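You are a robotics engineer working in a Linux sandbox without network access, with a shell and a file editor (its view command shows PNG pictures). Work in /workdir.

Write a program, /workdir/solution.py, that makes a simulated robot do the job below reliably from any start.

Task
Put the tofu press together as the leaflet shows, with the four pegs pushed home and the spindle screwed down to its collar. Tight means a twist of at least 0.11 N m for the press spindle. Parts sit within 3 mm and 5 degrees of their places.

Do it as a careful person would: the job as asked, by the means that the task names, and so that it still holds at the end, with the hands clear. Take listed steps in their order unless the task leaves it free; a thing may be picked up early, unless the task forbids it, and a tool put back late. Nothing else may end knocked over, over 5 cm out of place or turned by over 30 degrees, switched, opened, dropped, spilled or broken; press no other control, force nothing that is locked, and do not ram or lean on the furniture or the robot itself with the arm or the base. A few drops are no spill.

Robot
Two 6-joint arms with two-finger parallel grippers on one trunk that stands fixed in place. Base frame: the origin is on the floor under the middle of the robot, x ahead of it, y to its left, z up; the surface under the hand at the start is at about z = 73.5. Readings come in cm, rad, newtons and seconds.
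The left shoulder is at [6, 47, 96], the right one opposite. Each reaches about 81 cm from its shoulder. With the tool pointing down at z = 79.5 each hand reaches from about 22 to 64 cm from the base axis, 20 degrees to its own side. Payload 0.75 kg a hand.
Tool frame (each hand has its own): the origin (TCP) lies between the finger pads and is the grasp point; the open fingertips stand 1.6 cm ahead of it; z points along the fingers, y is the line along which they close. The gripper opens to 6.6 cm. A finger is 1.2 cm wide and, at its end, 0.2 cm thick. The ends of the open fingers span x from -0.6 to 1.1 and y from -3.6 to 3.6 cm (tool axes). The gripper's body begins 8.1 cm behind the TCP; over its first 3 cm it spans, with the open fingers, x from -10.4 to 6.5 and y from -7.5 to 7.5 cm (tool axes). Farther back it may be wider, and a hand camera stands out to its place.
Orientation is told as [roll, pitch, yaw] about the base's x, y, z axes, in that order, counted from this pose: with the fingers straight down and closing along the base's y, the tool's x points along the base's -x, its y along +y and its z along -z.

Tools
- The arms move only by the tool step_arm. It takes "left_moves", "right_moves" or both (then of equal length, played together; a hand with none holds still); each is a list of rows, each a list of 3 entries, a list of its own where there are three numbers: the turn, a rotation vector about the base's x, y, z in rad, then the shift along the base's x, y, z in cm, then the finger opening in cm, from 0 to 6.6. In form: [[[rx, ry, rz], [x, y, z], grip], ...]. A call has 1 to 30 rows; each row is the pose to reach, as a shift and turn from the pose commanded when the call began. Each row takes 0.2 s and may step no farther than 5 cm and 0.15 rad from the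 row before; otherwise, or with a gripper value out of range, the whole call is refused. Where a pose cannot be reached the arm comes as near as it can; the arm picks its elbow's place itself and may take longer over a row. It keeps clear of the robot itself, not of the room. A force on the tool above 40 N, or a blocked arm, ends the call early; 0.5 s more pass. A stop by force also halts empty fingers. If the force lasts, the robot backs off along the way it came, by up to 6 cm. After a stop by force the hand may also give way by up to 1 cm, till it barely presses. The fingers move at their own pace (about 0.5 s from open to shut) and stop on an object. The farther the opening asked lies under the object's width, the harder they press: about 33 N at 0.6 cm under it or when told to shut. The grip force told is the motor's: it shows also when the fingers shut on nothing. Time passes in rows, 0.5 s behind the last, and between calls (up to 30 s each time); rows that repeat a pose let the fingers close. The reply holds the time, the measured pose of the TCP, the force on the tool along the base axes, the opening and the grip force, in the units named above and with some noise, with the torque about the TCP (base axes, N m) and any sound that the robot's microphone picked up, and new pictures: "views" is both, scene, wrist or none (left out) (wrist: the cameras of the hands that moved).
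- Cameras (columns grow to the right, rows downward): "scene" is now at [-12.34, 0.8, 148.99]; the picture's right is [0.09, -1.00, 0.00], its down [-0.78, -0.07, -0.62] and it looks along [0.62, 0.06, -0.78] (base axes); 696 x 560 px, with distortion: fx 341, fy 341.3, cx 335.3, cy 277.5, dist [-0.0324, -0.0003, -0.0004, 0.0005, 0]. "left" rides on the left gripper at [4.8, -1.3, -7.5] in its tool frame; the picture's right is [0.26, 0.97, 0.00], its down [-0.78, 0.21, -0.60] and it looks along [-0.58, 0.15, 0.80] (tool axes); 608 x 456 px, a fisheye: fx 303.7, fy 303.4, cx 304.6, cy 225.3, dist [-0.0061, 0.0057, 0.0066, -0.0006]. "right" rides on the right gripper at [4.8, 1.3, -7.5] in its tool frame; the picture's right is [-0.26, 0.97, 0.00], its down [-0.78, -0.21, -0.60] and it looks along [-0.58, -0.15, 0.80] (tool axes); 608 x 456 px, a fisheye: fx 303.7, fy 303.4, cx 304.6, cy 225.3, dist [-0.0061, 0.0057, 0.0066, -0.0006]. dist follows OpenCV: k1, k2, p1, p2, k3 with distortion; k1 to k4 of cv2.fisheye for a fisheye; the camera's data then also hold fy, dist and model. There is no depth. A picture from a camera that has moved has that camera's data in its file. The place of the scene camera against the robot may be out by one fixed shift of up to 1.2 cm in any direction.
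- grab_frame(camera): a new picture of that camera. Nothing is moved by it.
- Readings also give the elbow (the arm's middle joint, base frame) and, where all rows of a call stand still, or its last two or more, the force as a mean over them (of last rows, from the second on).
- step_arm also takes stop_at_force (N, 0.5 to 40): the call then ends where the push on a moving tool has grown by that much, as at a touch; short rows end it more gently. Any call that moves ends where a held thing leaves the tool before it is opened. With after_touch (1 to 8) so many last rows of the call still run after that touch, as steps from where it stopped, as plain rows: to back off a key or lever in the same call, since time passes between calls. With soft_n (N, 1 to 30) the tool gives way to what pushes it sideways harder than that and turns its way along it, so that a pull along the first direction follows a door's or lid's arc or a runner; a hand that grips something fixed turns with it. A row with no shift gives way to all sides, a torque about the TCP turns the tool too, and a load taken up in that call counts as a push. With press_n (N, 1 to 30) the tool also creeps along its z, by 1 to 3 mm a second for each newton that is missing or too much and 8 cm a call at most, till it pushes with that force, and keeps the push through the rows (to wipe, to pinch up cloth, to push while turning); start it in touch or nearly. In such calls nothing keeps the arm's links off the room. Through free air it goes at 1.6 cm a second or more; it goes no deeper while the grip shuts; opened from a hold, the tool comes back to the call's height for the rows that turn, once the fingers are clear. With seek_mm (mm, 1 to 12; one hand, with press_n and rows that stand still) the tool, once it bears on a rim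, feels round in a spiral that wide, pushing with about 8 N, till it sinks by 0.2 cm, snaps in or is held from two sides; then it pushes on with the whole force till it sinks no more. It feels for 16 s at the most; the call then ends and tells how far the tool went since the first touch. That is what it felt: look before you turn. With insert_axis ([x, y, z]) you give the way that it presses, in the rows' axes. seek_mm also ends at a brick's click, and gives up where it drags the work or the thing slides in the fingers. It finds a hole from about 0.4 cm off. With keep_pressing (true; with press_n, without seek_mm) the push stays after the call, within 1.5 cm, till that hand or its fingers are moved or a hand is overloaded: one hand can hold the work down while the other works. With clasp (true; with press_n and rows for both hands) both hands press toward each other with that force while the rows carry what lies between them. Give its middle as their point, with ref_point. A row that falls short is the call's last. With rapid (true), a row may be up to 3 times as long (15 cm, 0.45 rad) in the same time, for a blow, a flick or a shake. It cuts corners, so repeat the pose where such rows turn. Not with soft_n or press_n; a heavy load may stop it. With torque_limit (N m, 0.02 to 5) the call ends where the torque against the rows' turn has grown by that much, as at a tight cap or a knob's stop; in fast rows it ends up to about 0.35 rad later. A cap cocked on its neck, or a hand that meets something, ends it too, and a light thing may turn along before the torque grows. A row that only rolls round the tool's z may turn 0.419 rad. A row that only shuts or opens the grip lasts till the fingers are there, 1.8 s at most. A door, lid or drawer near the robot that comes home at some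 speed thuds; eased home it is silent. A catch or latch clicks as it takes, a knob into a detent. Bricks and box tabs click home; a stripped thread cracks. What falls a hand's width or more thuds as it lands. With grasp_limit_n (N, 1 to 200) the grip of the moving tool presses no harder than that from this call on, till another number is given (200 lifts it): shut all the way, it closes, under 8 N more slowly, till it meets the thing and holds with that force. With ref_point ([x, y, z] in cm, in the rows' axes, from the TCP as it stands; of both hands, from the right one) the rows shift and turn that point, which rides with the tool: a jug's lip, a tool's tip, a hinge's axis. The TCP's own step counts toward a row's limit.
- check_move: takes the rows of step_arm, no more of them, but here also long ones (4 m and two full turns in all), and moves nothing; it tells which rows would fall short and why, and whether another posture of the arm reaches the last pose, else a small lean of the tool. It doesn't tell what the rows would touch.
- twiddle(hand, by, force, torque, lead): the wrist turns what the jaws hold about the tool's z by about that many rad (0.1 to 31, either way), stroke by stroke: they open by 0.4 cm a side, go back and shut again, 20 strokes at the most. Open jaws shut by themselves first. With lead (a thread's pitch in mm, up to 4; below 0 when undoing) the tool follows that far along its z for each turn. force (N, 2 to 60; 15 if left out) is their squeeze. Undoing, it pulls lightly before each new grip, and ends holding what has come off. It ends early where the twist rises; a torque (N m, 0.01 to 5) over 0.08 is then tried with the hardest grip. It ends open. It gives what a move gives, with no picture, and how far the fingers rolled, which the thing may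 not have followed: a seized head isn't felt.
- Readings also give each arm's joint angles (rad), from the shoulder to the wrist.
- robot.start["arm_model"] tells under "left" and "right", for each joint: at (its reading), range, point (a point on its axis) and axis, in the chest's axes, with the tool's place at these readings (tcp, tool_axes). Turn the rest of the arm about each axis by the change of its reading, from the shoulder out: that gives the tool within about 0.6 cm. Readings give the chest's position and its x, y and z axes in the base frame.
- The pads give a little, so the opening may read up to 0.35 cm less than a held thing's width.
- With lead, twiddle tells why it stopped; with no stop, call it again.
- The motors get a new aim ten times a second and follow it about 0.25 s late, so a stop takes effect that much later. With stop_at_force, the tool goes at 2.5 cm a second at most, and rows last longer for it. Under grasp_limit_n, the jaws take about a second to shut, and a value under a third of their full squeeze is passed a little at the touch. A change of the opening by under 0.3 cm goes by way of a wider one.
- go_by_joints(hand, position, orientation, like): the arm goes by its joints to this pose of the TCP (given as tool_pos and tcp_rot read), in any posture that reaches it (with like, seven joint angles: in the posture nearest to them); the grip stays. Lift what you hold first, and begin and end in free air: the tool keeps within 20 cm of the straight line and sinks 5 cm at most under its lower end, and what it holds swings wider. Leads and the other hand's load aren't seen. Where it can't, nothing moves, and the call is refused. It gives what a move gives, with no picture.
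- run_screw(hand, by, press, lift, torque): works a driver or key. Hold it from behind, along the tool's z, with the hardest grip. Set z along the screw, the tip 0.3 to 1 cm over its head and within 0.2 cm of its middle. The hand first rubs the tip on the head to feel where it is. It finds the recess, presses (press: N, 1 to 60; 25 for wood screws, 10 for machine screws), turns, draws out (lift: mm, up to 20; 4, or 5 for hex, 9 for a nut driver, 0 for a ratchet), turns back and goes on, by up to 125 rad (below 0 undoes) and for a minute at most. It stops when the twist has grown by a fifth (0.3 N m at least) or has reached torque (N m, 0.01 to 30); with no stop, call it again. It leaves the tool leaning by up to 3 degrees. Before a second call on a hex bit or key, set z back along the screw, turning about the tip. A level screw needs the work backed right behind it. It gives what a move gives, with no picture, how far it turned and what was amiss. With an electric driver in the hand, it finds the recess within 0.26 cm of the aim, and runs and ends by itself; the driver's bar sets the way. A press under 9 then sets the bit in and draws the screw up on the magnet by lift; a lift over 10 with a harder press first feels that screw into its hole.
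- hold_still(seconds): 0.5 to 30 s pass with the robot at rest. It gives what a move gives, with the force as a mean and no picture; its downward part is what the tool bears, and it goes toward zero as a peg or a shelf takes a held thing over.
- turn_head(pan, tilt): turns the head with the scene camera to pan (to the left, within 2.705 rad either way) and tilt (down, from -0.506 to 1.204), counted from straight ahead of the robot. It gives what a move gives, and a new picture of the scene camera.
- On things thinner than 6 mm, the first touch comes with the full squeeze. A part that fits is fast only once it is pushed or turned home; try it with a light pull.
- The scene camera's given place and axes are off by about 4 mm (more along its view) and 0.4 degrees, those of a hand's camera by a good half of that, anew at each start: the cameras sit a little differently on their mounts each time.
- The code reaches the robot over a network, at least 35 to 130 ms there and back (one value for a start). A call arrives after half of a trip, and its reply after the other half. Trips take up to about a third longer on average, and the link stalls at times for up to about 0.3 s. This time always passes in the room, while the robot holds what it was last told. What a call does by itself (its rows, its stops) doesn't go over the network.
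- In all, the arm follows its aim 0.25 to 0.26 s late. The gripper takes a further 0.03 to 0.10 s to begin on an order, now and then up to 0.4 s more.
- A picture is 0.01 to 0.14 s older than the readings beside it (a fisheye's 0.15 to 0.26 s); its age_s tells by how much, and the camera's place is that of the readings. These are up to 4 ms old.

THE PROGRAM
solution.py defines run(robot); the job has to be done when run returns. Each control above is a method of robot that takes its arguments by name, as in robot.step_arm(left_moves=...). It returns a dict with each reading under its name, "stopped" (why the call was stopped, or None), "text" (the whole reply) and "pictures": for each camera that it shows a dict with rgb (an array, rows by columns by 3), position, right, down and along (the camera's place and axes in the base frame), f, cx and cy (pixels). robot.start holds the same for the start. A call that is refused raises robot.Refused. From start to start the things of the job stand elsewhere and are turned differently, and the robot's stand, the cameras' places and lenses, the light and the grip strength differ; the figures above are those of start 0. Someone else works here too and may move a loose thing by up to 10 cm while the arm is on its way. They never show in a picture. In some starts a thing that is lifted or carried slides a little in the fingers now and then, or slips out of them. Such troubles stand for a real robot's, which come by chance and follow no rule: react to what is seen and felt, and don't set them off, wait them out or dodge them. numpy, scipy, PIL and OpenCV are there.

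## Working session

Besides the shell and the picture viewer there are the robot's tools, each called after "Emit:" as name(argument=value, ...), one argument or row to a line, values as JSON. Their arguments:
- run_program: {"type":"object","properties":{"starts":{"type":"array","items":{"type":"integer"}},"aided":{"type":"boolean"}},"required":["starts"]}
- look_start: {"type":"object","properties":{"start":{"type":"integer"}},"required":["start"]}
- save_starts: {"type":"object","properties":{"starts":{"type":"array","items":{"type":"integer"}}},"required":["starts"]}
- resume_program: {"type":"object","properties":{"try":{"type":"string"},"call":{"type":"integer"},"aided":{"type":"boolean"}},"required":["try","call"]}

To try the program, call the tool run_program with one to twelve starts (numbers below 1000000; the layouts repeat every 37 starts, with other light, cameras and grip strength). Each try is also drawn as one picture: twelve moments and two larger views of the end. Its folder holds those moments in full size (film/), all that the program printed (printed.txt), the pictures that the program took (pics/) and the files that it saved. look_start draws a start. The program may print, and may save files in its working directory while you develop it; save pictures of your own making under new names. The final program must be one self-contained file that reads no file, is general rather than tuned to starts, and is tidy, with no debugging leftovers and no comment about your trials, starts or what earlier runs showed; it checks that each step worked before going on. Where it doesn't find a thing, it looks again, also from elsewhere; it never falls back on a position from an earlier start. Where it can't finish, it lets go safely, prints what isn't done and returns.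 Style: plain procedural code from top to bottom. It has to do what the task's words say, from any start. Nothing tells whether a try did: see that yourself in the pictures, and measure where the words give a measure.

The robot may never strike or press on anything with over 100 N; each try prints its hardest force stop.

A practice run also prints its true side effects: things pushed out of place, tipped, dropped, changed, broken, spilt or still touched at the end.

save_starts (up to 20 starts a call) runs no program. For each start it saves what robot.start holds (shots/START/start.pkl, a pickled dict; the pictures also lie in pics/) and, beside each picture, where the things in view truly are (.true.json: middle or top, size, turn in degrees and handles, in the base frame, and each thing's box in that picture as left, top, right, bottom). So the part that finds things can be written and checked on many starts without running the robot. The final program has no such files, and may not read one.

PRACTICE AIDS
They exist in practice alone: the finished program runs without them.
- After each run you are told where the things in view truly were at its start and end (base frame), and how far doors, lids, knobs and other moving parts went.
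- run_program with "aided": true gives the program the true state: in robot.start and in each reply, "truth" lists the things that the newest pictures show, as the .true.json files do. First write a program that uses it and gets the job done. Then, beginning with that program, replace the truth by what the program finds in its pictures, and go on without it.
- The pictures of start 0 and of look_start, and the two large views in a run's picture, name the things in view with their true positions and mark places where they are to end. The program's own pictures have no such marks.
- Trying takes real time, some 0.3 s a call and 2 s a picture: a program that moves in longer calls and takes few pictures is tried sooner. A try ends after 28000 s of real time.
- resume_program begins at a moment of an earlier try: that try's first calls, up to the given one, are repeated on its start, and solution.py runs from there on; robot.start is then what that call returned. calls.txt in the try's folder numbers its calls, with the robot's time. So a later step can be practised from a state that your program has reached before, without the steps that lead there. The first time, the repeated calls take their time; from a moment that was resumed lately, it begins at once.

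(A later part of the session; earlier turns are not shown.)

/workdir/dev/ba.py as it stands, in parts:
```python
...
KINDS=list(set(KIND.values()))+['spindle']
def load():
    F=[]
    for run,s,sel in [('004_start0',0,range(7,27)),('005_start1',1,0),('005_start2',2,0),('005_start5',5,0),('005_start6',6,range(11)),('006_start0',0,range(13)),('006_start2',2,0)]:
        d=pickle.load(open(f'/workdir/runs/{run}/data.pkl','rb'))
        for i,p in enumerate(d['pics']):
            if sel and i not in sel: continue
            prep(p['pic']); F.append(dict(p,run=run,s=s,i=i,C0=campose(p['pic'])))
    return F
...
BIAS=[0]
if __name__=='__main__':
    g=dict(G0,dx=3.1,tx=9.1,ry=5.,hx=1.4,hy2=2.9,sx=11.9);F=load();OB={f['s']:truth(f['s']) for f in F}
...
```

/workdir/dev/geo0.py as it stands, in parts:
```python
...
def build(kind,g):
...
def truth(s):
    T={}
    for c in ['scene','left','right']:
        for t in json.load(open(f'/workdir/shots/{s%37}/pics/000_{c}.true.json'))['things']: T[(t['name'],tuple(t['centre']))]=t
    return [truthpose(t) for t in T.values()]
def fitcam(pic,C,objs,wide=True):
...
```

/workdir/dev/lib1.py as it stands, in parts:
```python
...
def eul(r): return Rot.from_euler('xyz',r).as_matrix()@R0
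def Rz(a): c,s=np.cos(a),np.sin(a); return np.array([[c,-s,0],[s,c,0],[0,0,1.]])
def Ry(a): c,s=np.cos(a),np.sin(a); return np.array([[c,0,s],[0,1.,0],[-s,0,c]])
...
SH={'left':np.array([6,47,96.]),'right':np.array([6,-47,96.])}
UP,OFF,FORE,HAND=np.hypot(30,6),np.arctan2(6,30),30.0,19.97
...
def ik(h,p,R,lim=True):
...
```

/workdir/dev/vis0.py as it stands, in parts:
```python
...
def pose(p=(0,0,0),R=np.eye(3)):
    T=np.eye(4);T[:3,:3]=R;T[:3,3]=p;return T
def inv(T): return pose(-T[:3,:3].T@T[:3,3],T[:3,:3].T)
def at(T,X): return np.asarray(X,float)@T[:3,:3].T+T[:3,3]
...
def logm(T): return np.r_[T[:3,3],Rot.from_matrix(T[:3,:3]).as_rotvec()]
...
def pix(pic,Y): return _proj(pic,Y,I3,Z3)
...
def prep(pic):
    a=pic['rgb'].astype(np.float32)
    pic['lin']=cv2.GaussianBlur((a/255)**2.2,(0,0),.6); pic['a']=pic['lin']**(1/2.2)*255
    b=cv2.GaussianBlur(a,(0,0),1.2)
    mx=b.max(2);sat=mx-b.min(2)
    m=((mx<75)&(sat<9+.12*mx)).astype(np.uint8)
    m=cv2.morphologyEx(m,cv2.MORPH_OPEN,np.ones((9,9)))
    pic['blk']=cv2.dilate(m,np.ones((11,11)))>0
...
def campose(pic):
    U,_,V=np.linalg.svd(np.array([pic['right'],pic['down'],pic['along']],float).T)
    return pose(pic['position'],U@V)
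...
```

View /workdir/dev/a.png

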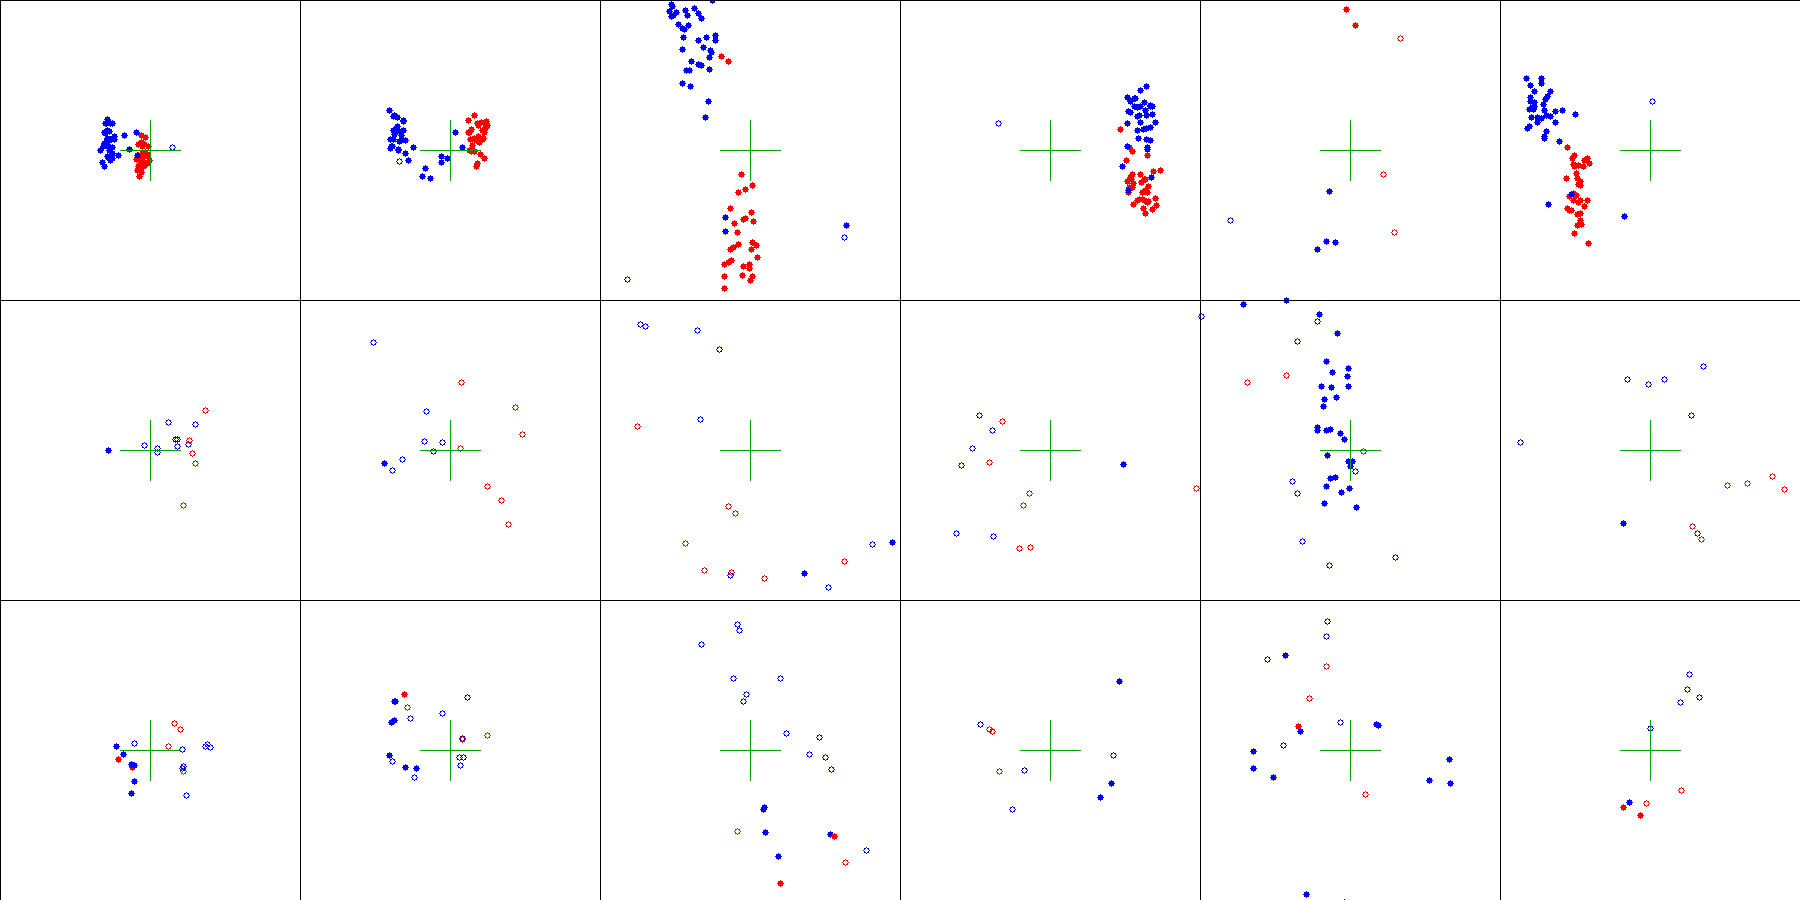

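```bash
cd /workdir/dev; cat > fr.py <<'E'
from lib1 import *
from scipy.optimize import least_squares
np.set_printoptions(suppress=True,linewidth=200,precision=2)
def axes(h,q):
    A=Rz(q[0]);B=A@Ry(q[1]+q[2]);C=B@Rz(q[3])@Ry(q[4]);e=SH[h]+UP*(A@Ry(q[1]+OFF))[:,2];w=e+FORE*B[:,2]
    return np.array([[0,0,1],A[:,1],A[:,1],B[:,2],C[:,1],C[:,2]]),np.array([SH[h],SH[h],e,w,w,w])
def grav(h,q,p,R):
    a,o=axes(h,q);M=[(.8,(o[1]+o[2])/2,1),(.7,(o[2]+o[3])/2,2),(.9,p+R@[-1,0,-11],5)]
    return np.array([sum(np.cross(p-o[j],[0,0,-m*.0981])@a[j] for m,p,k in M if k>=j) for j in range(6)])
for run,h,i0 in [('006_start2','left',0),('006_start0','right',0),('006_start3','right',0),('005_start1','left',5)]:
    d=pickle.load(open(f'../runs/{run}/data.pkl','rb'));D=[]
    for l in d['log'][i0:]:
        if l['h']!=h:continue
        r=l['r'];p=np.array(r[h+'_tool_pos']);R=eul(r[h+'_tcp_rot']);qc=ik(h,l['p'],l['R'],False)
        a,o=axes(h,qc);D.append((qc,np.r_[np.cross(a,p-o).T,a.T],np.r_[p-l['p'],Rot.from_matrix(R@l['R'].T).as_rotvec()],grav(h,qc,p,R)))
    def f(x,pr=True):
        s=np.zeros(6);q=D[0][0];E=[]
        for qc,J,e,t in D[1:]:
            s=np.clip(s+qc-q,-x[6:12],x[6:12]);q=qc;E.append((e-x[:6]+J@(s-t*x[12:]))*[10,10,10,200,200,200])
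        return np.r_[np.ravel(E),(x[6:12]-.006)*100,x[12:]*100] if pr else np.array(E)
    x=least_squares(f,np.r_[np.zeros(6),np.full(6,.006),np.zeros(6)]).x
    print(run,h,x[:6]*[10,10,10,1e3,1e3,1e3],x[6:]*1e3,f(x,0).std(0))
    print(pickle.load(open(f'../shots/{run[9:]}/start.pkl','rb'))[h+'_tcp_rot'])
E
python3 fr.py
```

```text
006_start2 left [ -8.57   8.53 -68.73  76.46 100.74  -8.62] [  4.76  12.87   6.02   2.77   0.86   3.86   0.   -14.21   2.73  -2.43   1.33  -0.24] [0.79 0.67 0.42 0.53 0.59 0.36]
[0.019, 0.012, -0.003]
006_start0 right [  1.64   0.04  10.37  21.14 -12.4    5.02] [ 4.44 12.48 11.17  2.79  2.98  7.8   0.    3.07  4.15  9.76 13.01 -3.89] [1.04 1.05 1.78 0.52 1.63 1.93]
[-0.019, 0.011, 0.005]
006_start3 right [-0.01 -0.04  0.03  2.54 12.59  8.42] [ 1.4   4.81  7.68  0.    7.89  3.72  0.   -0.08  0.71  4.89 -5.86  0.12] [0.63 1.05 2.53 2.15 1.69 1.22]
[-0.019, 0.01, 0.005]
005_start1 left [  2.83   0.97  10.83  -4.64  -6.44 -16.73] [ 2.97 12.72  6.09  4.65  1.89  5.48 -0.    2.81  1.93  4.49  1.37 -6.02] [1.4  1.27 1.88 2.14 2.4  0.99]
[0.017, 0.014, -0.005]
```

```bash
cd /workdir/dev; cat > grip.py <<'E'
from ba import *
from lib1 import eul
from cam import ray
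g,OB,Cs,_=pickle.load(open('ba2.pkl','rb'))
SH={k:build(k,g) for k in KINDS}
d=pickle.load(open('../runs/006_start3/data.pkl','rb'))['pics']
objs=[(SH[k],T) for k,T in truth(3)]+[(mat,np.eye(4))]
def cam(i):
    p=d[i];prep(p['pic']);C0=campose(p['pic']);C,S,r,w=fitcam(p['pic'],C0,objs,p['cam']!='scene');h=p['cam'];print(i,h,w.sum(),logm(inv(C0)@C).round(3))
    if h=='scene':return C,None
    return C,C@inv(C0)@pose(p['last'][h+'_tool_pos'],eul(p['last'][h+'_tcp_rot']))
def rect(pic,C,T,ax,u0,u1,v0,v1,k,gam=.5,grid=2):
    u,v=np.meshgrid(np.arange(u0,u1,1/k),np.arange(v0,v1,1/k));X=np.zeros(u.shape+(3,));X[...,ax[0]]=u;X[...,ax[1]]=v
    uv=pix(pic,at(inv(C)@T,X)).astype(np.float32);im=cv2.remap((255*(pic['rgb'][:,:,::-1]/255)**gam).astype(np.uint8),uv[...,0],uv[...,1],cv2.INTER_CUBIC)
    for a in range(u0,u1,grid):
        cv2.putText(im,str(a),((a-u0)*k,12),0,.4,(0,255,255))
        for b in range(v0,v1,grid):
            cv2.circle(im,((a-u0)*k,(b-v0)*k),1,(0,0,255),-1);cv2.putText(im,str(b),(0,(b-v0)*k),0,.4,(0,255,255))
    return im
if __name__=='__main__':
    a=rect(d[4]['pic'],cam(4)[0],cam(5)[1],(0,2),-14,10,-20,4,28)
    b=rect(d[1]['pic'],cam(1)[0],cam(2)[1],(1,2),-10,10,-20,4,28)
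    c=rect(d[8]['pic'],cam(8)[0],cam(9)[1],(0,2),-14,8,-20,4,28)
    cv2.imwrite('a.png',np.hstack([a,b,c]))
    cv2.imwrite('b.png',rect(d[0]['pic'],cam(0)[0],pose((0,0,74.7)),(1,0),-75,75,15,100,10,.9,5))
E
python3 grip.py
```

```text
4 left 463.2480211027779 [-0.235  0.156 -0.433 -0.031 -0.014 -0.063]
5 right 571.9420984906046 [-0.498  0.769  0.088  0.083 -0.015  0.095]
1 left 468.5384153978316 [-0.245  0.147 -0.415 -0.031 -0.014 -0.063]
2 right 437.3053863595381 [-0.359 -0.354 -0.459 -0.034  0.021  0.126]
8 left 462.0630739618547 [-0.235  0.15  -0.434 -0.031 -0.013 -0.063]
9 right 86.84506793198557 [-1.307  0.192  0.938  0.045 -0.134  0.087]
0 scene 452.6071234046051 [-0.473 -0.312  0.55   0.006 -0.003  0.007]
```

View /workdir/dev/a.png

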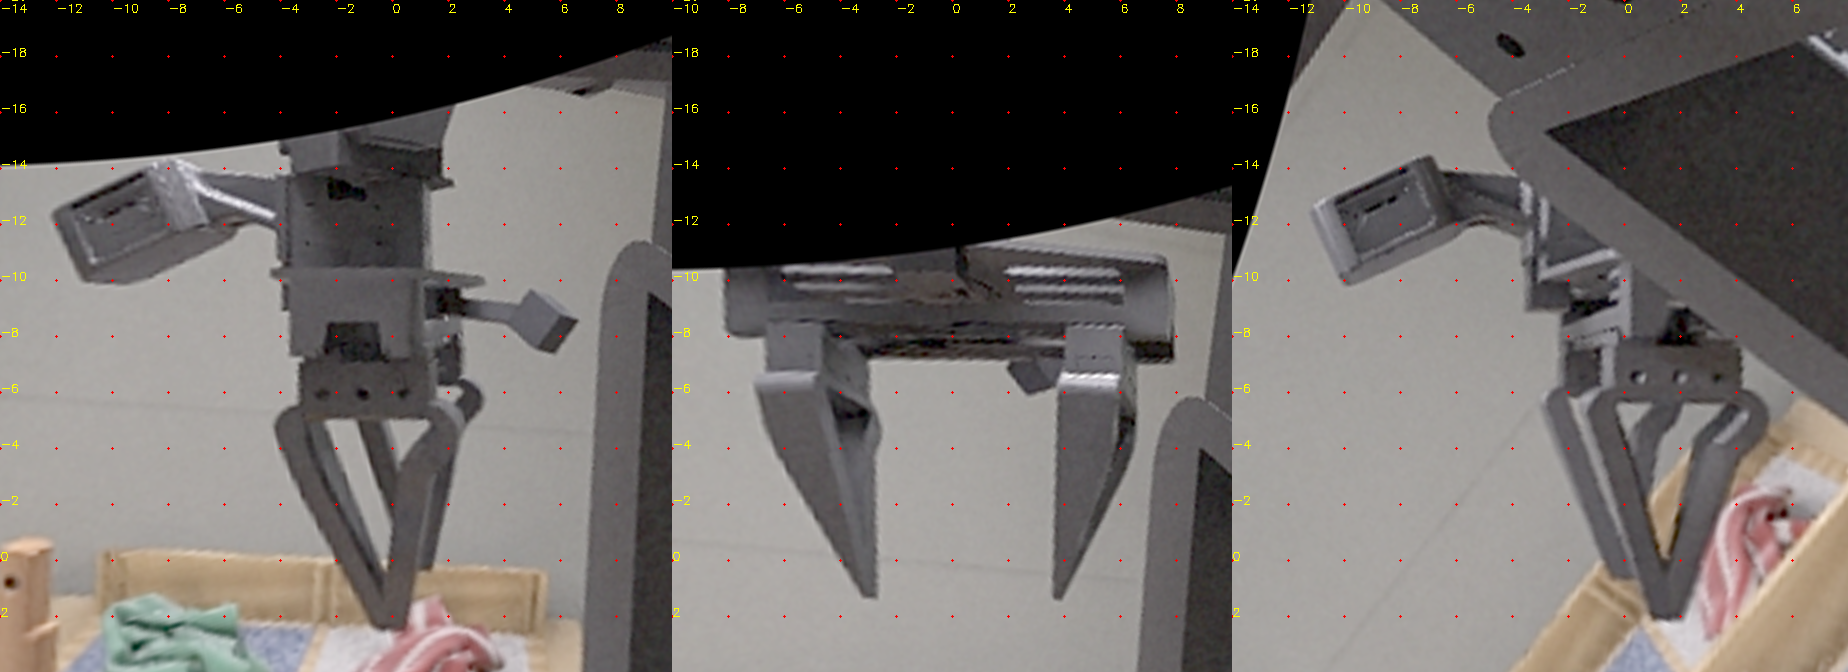

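View /workdir/dev/b.png

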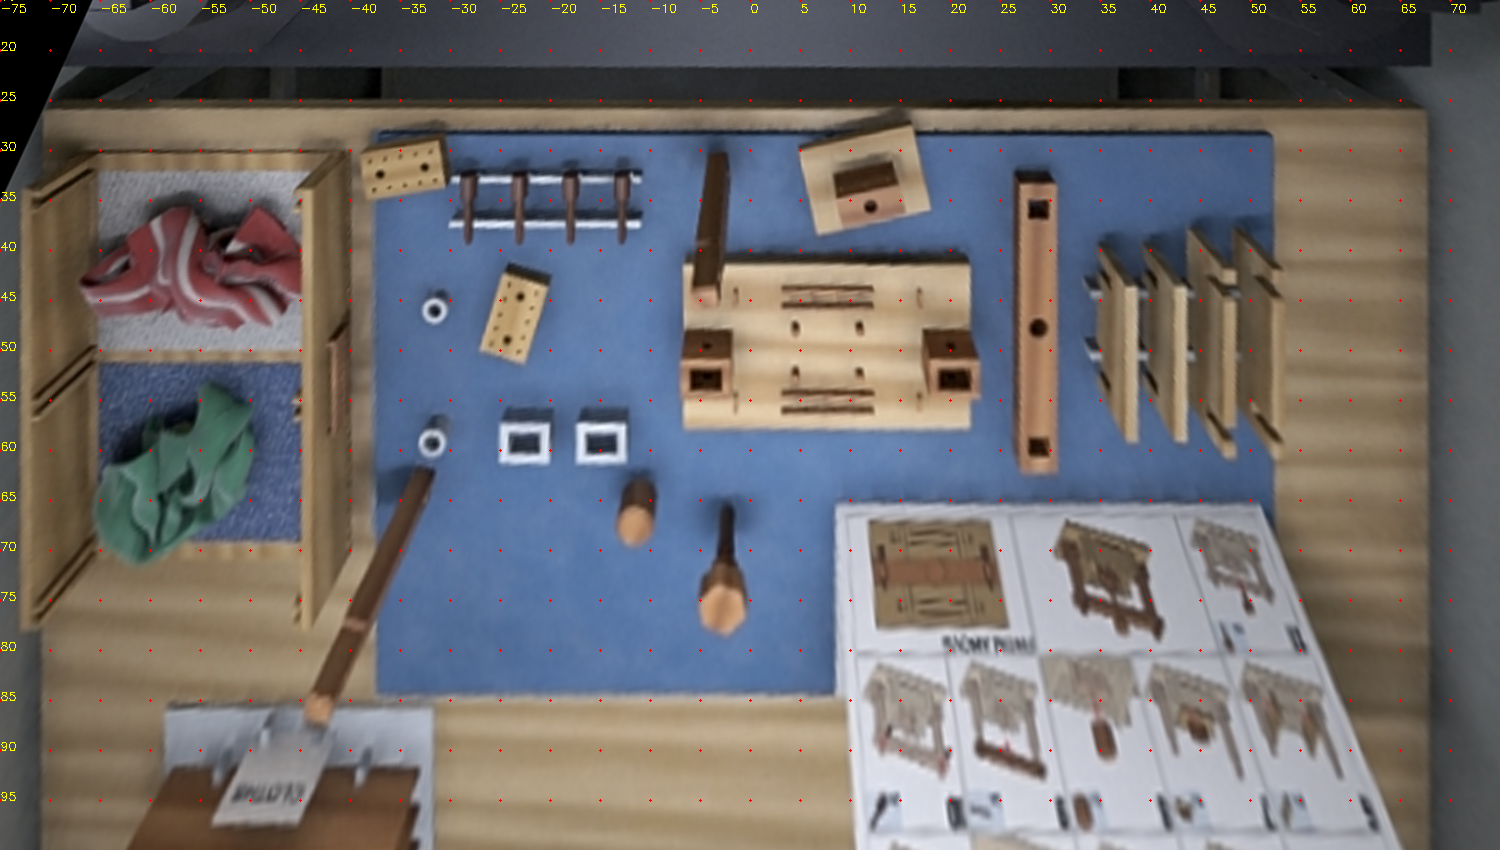

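```bash
cd /workdir/dev; cat > furn.py <<'E'
from grip import *
ims=[];offs=[]
for s in range(37):
    st=pickle.load(open(f'../shots/{s}/start.pkl','rb'));pic=st['pictures']['scene'];prep(pic);tr=truth(s)
    C=fitcam(pic,campose(pic),[(SH[k],T) for k,T in tr]+[(mat,np.eye(4))])[0]
    o=np.mean([T[:2,3] for k,T in tr if k=='long'],0)-[46,41.25];offs.append(o.round(1).tolist())
    ims.append(rect(pic,C,pose((56+o[0],2.5+o[1],74.7)),(1,0),-85,65,-35,45,2,.9,500))
print(offs)
ims+=[np.median(ims,0).astype(np.uint8)]*5
cv2.imwrite('a.png',np.vstack([np.hstack(ims[i:i+6]) for i in range(0,42,6)]))
g_=lambda a:(255*(a/255.)**.5).astype(np.uint8)
for c in('left',):
    m=np.median([pickle.load(open(f'../shots/{s}/start.pkl','rb'))['pictures'][c]['rgb'][:,:,::-1] for s in range(37)],0)
cv2.imwrite('b.png',g_(np.vstack([np.hstack([d[i]['pic']['rgb'][100:,:,::-1] for i in (10,11,12)]),np.hstack([d[13]['pic']['rgb'][100:,:,::-1],d[16]['pic']['rgb'][100:,:,::-1],m[100:]])])))
print([d[i]['last'][d[i]['cam']+'_grip_width'] for i in range(10,18)])
E
python3 furn.py
```

```text
[[0.0, 0.0], [0.0, 0.0], [0.0, 0.0], [0.0, 5.0], [10.0, 0.0], [0.0, 0.0], [0.0, 0.0], [0.0, 0.0], [0.0, 0.0], [0.0, 0.0], [0.0, 10.0], [-0.4, 0.5], [0.0, 0.0], [0.0, 0.0], [0.0, 10.0], [0.0, 0.0], [0.0, 0.0], [0.0, 0.0], [5.0, 5.0], [5.0, 0.0], [0.0, 0.0], [0.0, 0.0], [0.0, 0.0], [0.0, 0.0], [0.0, 0.0], [0.0, 5.0], [5.0, 0.0], [0.0, 5.0], [0.2, 0.8], [0.0, 0.0], [0.0, 0.0], [0.0, 0.0], [0.0, 0.0], [0.0, 0.0], [0.0, 0.0], [-0.2, 1.3], [5.0, 5.0]]
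[6.6, 4.4, 2.2, 0.0, 6.6, 4.4, 2.2, 0.0]
```

View /workdir/dev/a.png

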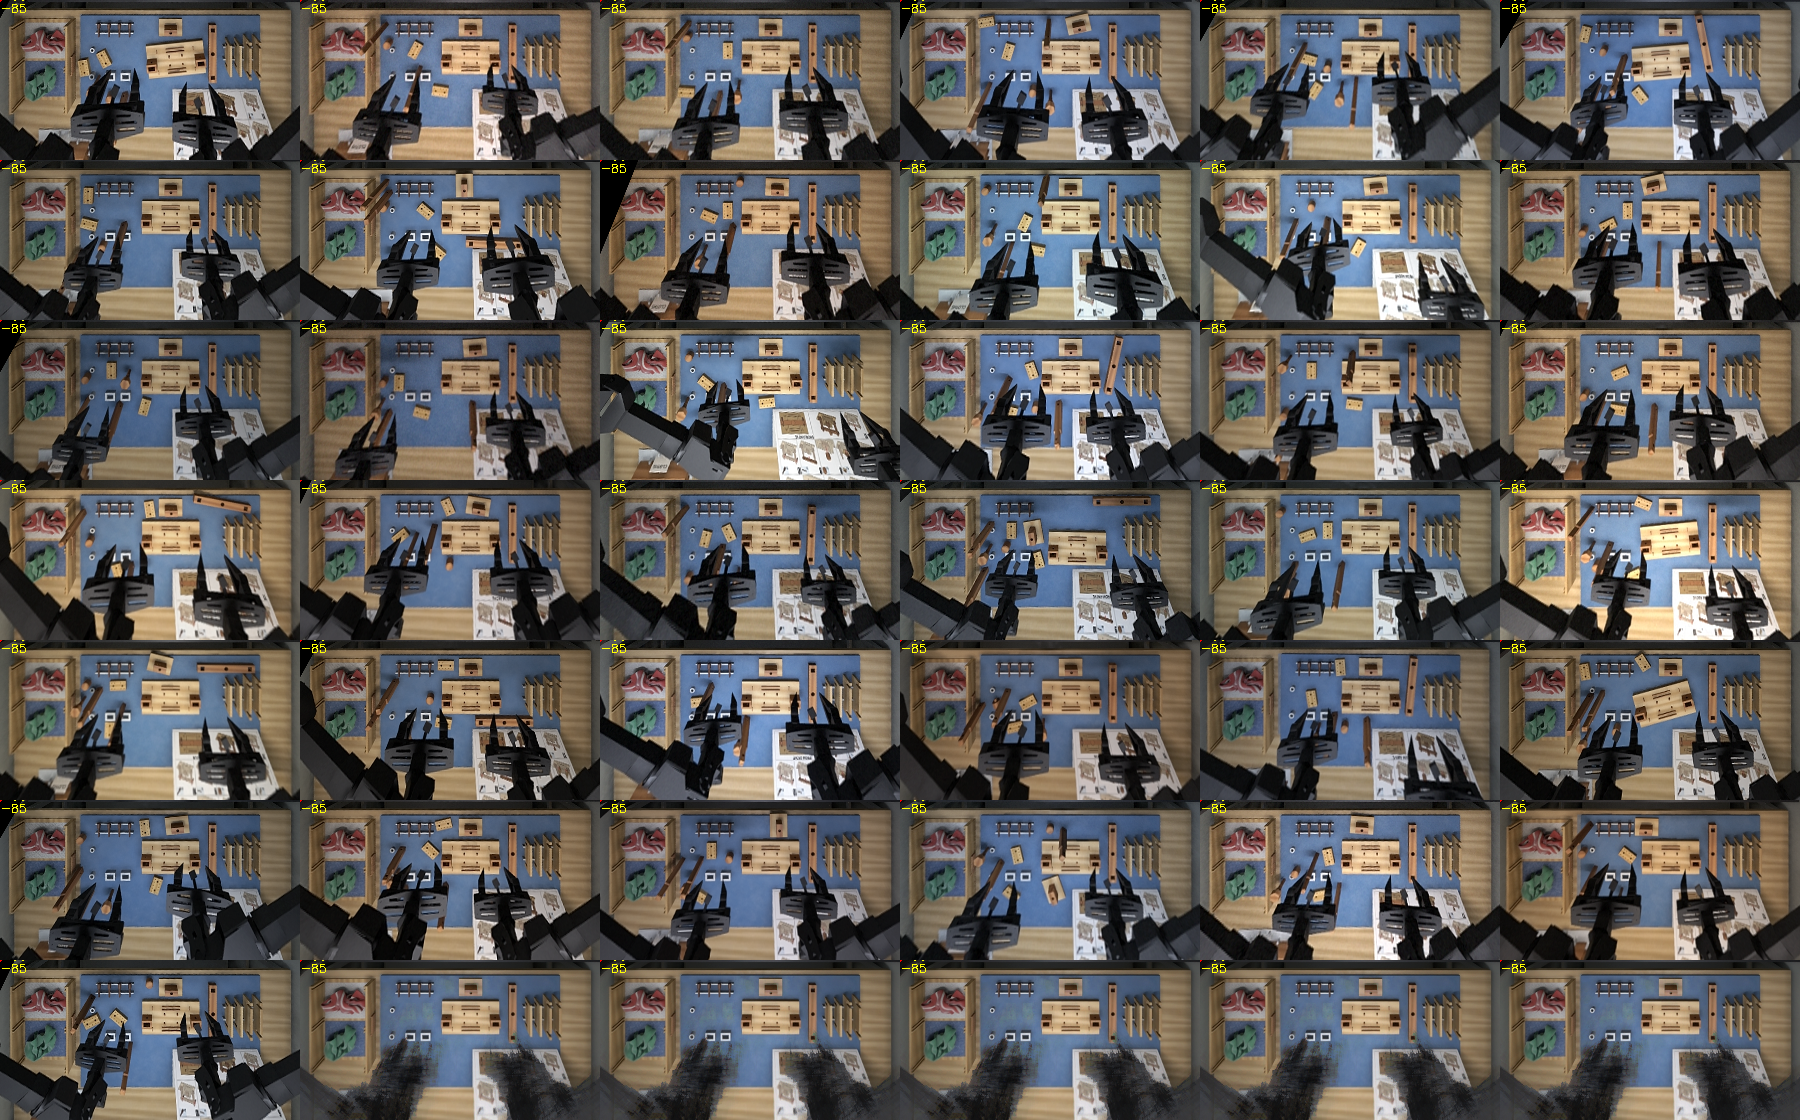

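View /workdir/dev/b.png

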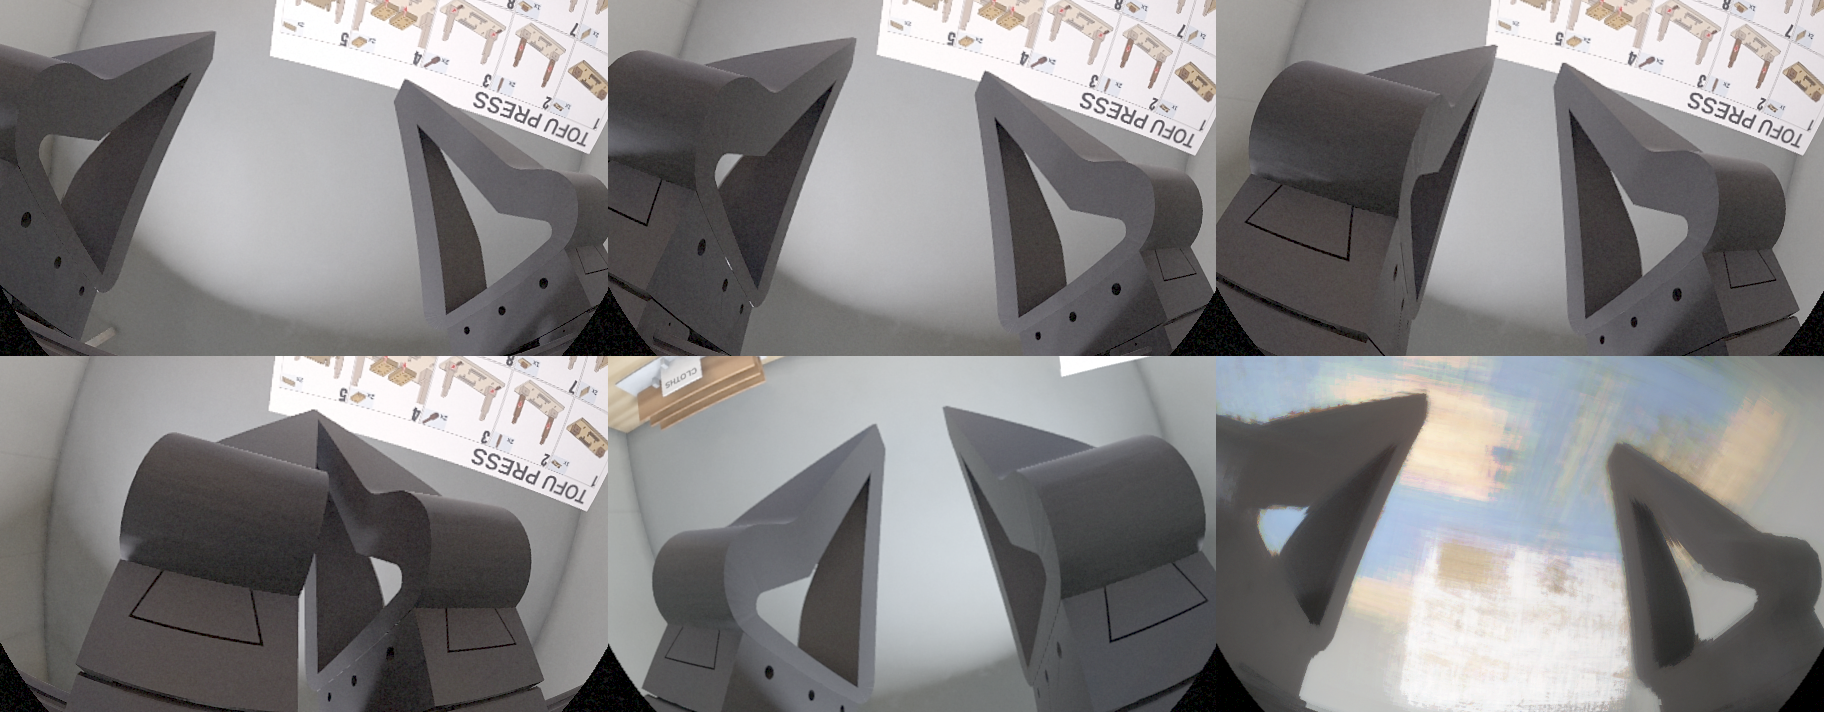

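```bash
cd /workdir; ls; ls dev runs; wc -l dev/*.py; cat dev/lib1.py
```

```text
dev
pics
runs
shots
solution.py
start0
dev:
a.png
an1.py
b.png
ba.pkl
ba.py
ba2.pkl
ba2.py
cam.py
err.pkl
err.py
err2.py
fr.py
furn.py
geo0.py
grip.py
lay.py
lib0.py
lib1.py
t1.py
vis0.py

runs:
003_start0
004_start0
005_start1
005_start2
005_start5
005_start6
006_start0
006_start2
006_start3
006_start5
   11 dev/an1.py
   66 dev/ba.py
   22 dev/ba2.py
   33 dev/cam.py
   16 dev/err.py
   26 dev/err2.py
   23 dev/fr.py
   15 dev/furn.py
   64 dev/geo0.py
   25 dev/grip.py
   21 dev/lay.py
   34 dev/lib0.py
   80 dev/lib1.py
   14 dev/t1.py
  118 dev/vis0.py
  568 total
import numpy as np, cv2, pickle, time
from scipy.spatial.transform import Rotation as Rot
R0=np.diag([-1.,1,-1])
def eul(r): return Rot.from_euler('xyz',r).as_matrix()@R0
def Rz(a): c,s=np.cos(a),np.sin(a); return np.array([[c,-s,0],[s,c,0],[0,0,1.]])
def Ry(a): c,s=np.cos(a),np.sin(a); return np.array([[c,0,s],[0,1.,0],[-s,0,c]])
def Rx(a): c,s=np.cos(a),np.sin(a); return np.array([[1.,0,0],[0,c,-s],[0,s,c]])
SH={'left':np.array([6,47,96.]),'right':np.array([6,-47,96.])}
UP,OFF,FORE,HAND=np.hypot(30,6),np.arctan2(6,30),30.0,19.97
LO=np.array([-3.05,-1.81,0.33,-3.0,-1.8,-3.0]);HI=np.array([3.05,1.2,3.1,3.0,2.17,3.0])
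def fk(h,q):
    w=Rz(q[0])@np.array([UP*np.sin(q[1]+OFF)+FORE*np.sin(q[1]+q[2]),0,UP*np.cos(q[1]+OFF)+FORE*np.cos(q[1]+q[2])])
    R=Rz(q[0])@Ry(q[1]+q[2])@Rz(q[3])@Ry(q[4])@Rz(q[5])
    return SH[h]+w+HAND*R[:,2],R
def ik(h,p,R,lim=True):
    w=np.array(p)-HAND*R[:,2]-SH[h]; r=np.hypot(w[0],w[1]); d=np.linalg.norm(w)
    c=(d*d-UP*UP-FORE*FORE)/(2*UP*FORE)
    if abs(c)>1: return None
    e=np.arccos(c); a=np.arctan2(r,w[2])-np.arctan2(FORE*np.sin(e),UP+FORE*c)
    q=[np.arctan2(w[1],w[0]),a-OFF,e+OFF]
    M=(Rz(q[0])@Ry(q[1]+q[2])).T@R
    q=np.array(q+[np.arctan2(M[1,2],M[0,2]),np.arccos(np.clip(M[2,2],-1,1)),np.arctan2(M[2,1],-M[2,0])])
    if lim and ((q<LO).any() or (q>HI).any()): return None
    return q
S={}
LOG=[]
def init(robot):
    S['robot']=robot; S['r']=robot.start
    for h in ('left','right'):
        S[h]=dict(p=np.array(robot.start[h+'_tool_pos'],float),R=eul(robot.start[h+'_tcp_rot']),g=6.6)
def send(h,poses,g=None,**kw):
    c=S[h]; g=c['g'] if g is None else g
    for i in range(0,len(poses),30):
        P=poses[i:i+30]
        rows=[[list(Rot.from_matrix(R@c['R'].T).as_rotvec()),list(p-c['p']),g] for p,R in P]
        t0=time.time()
        r=S['robot'].step_arm(**{h+'_moves':rows},**kw)
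        c['p'],c['R']=P[-1]; c['g']=g; S['r']=r
        LOG.append(dict(h=h,p=c['p'].copy(),R=c['R'].copy(),n=len(P),wall=time.time()-t0,r={k:v for k,v in r.items() if k!='pictures'}))
        if r['stopped'] or 'out of reach' in r['text']: print(r['stopped'],[l for l in r['text'].split('\n') if 'reach' in l])
        if r['stopped']: c['p'],c['R']=np.array(r[h+'_tool_pos']),eul(r[h+'_tcp_rot']); break
    return r
def go(h,p=None,R=None,g=None,v=3.5,w=0.13,hold=0,**kw):
    c=S[h]; p=c['p'] if p is None else np.array(p,float); R=c['R'] if R is None else R
    d=p-c['p']; rv=Rot.from_matrix(R@c['R'].T).as_rotvec()
    n=max(1,int(np.ceil(max(np.linalg.norm(d)/v,np.linalg.norm(rv)/w))))
    P=[(c['p']+d*(i+1)/n,Rot.from_rotvec(rv*(i+1)/n).as_matrix()@c['R']) for i in range(n)]
    return send(h,P+[P[-1]]*hold,g,**kw)
def goq(h,q,g=None,hold=0,**kw):
    c=S[h]; q0=ik(h,c['p'],c['R'],False)
    for n in range(1,200):
        P=[fk(h,q0+(q-q0)*i/n) for i in range(n+1)]
        if all(np.linalg.norm(a[0]-b[0])<4.5 and Rot.from_matrix(a[1]@b[1].T).magnitude()<0.145 for a,b in zip(P,P[1:])): break
    return send(h,P[1:]+[P[-1]]*hold,g,**kw)
PICS=[]
def snap(c,tag=''):
    t0=time.time()
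    r=S['robot'].grab_frame(camera=c)
    PICS.append(dict(cam=c,tag=tag,wall=time.time()-t0,pic=r['pictures'][c],r={k:v for k,v in r.items() if k!='pictures'},last={k:v for k,v in S['r'].items() if k!='pictures'}))
    return r
def dump():
    pickle.dump(dict(log=LOG,pics=PICS),open('data.pkl','wb'))
def lookpose(h,target,dist,R):
    s=1 if h=='left' else -1
    a=np.array([-0.5,0.135*s,0.855]); c=np.array([4.8,-1.3*s,-7.5])
    return np.array(target,float)-R@(c+a*dist)
def viewq(h,target,dist,az,el):
    """camera looks along azimuth az, elevation el below the horizon; choose the roll"""
    s=1 if h=='left' else -1
    a=np.array([-0.5,0.135*s,0.855]); a/=np.linalg.norm(a)
    v=np.array([np.cos(el)*np.cos(az),np.cos(el)*np.sin(az),-np.sin(el)])
    A=Rot.align_vectors([v],[a])[0].as_matrix(); best=None
    q0=ik(h,S[h]['p'],S[h]['R'],False)
    for r in np.arange(0,6.28,0.1):
        R=Rot.from_rotvec(v*r).as_matrix()@A; p=lookpose(h,target,dist,R); q=ik(h,p,R)
        if q is None or q[4]<0.3: continue
        low=min((p+R@np.array([x,y,z]))[2] for x,y,z in [(0,3.6,1.6),(0,-3.6,1.6),(6.5,3,-7),(6.5,-3,-7),(-10.4,3,-8),(-10.4,-3,-8),(0,7.5,-8),(0,-7.5,-8)])
        c=np.abs(q-q0).max()*0.3+max(0,83-low)
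        if best is None or c<best[0]: best=(c,q,low)
    return best
```

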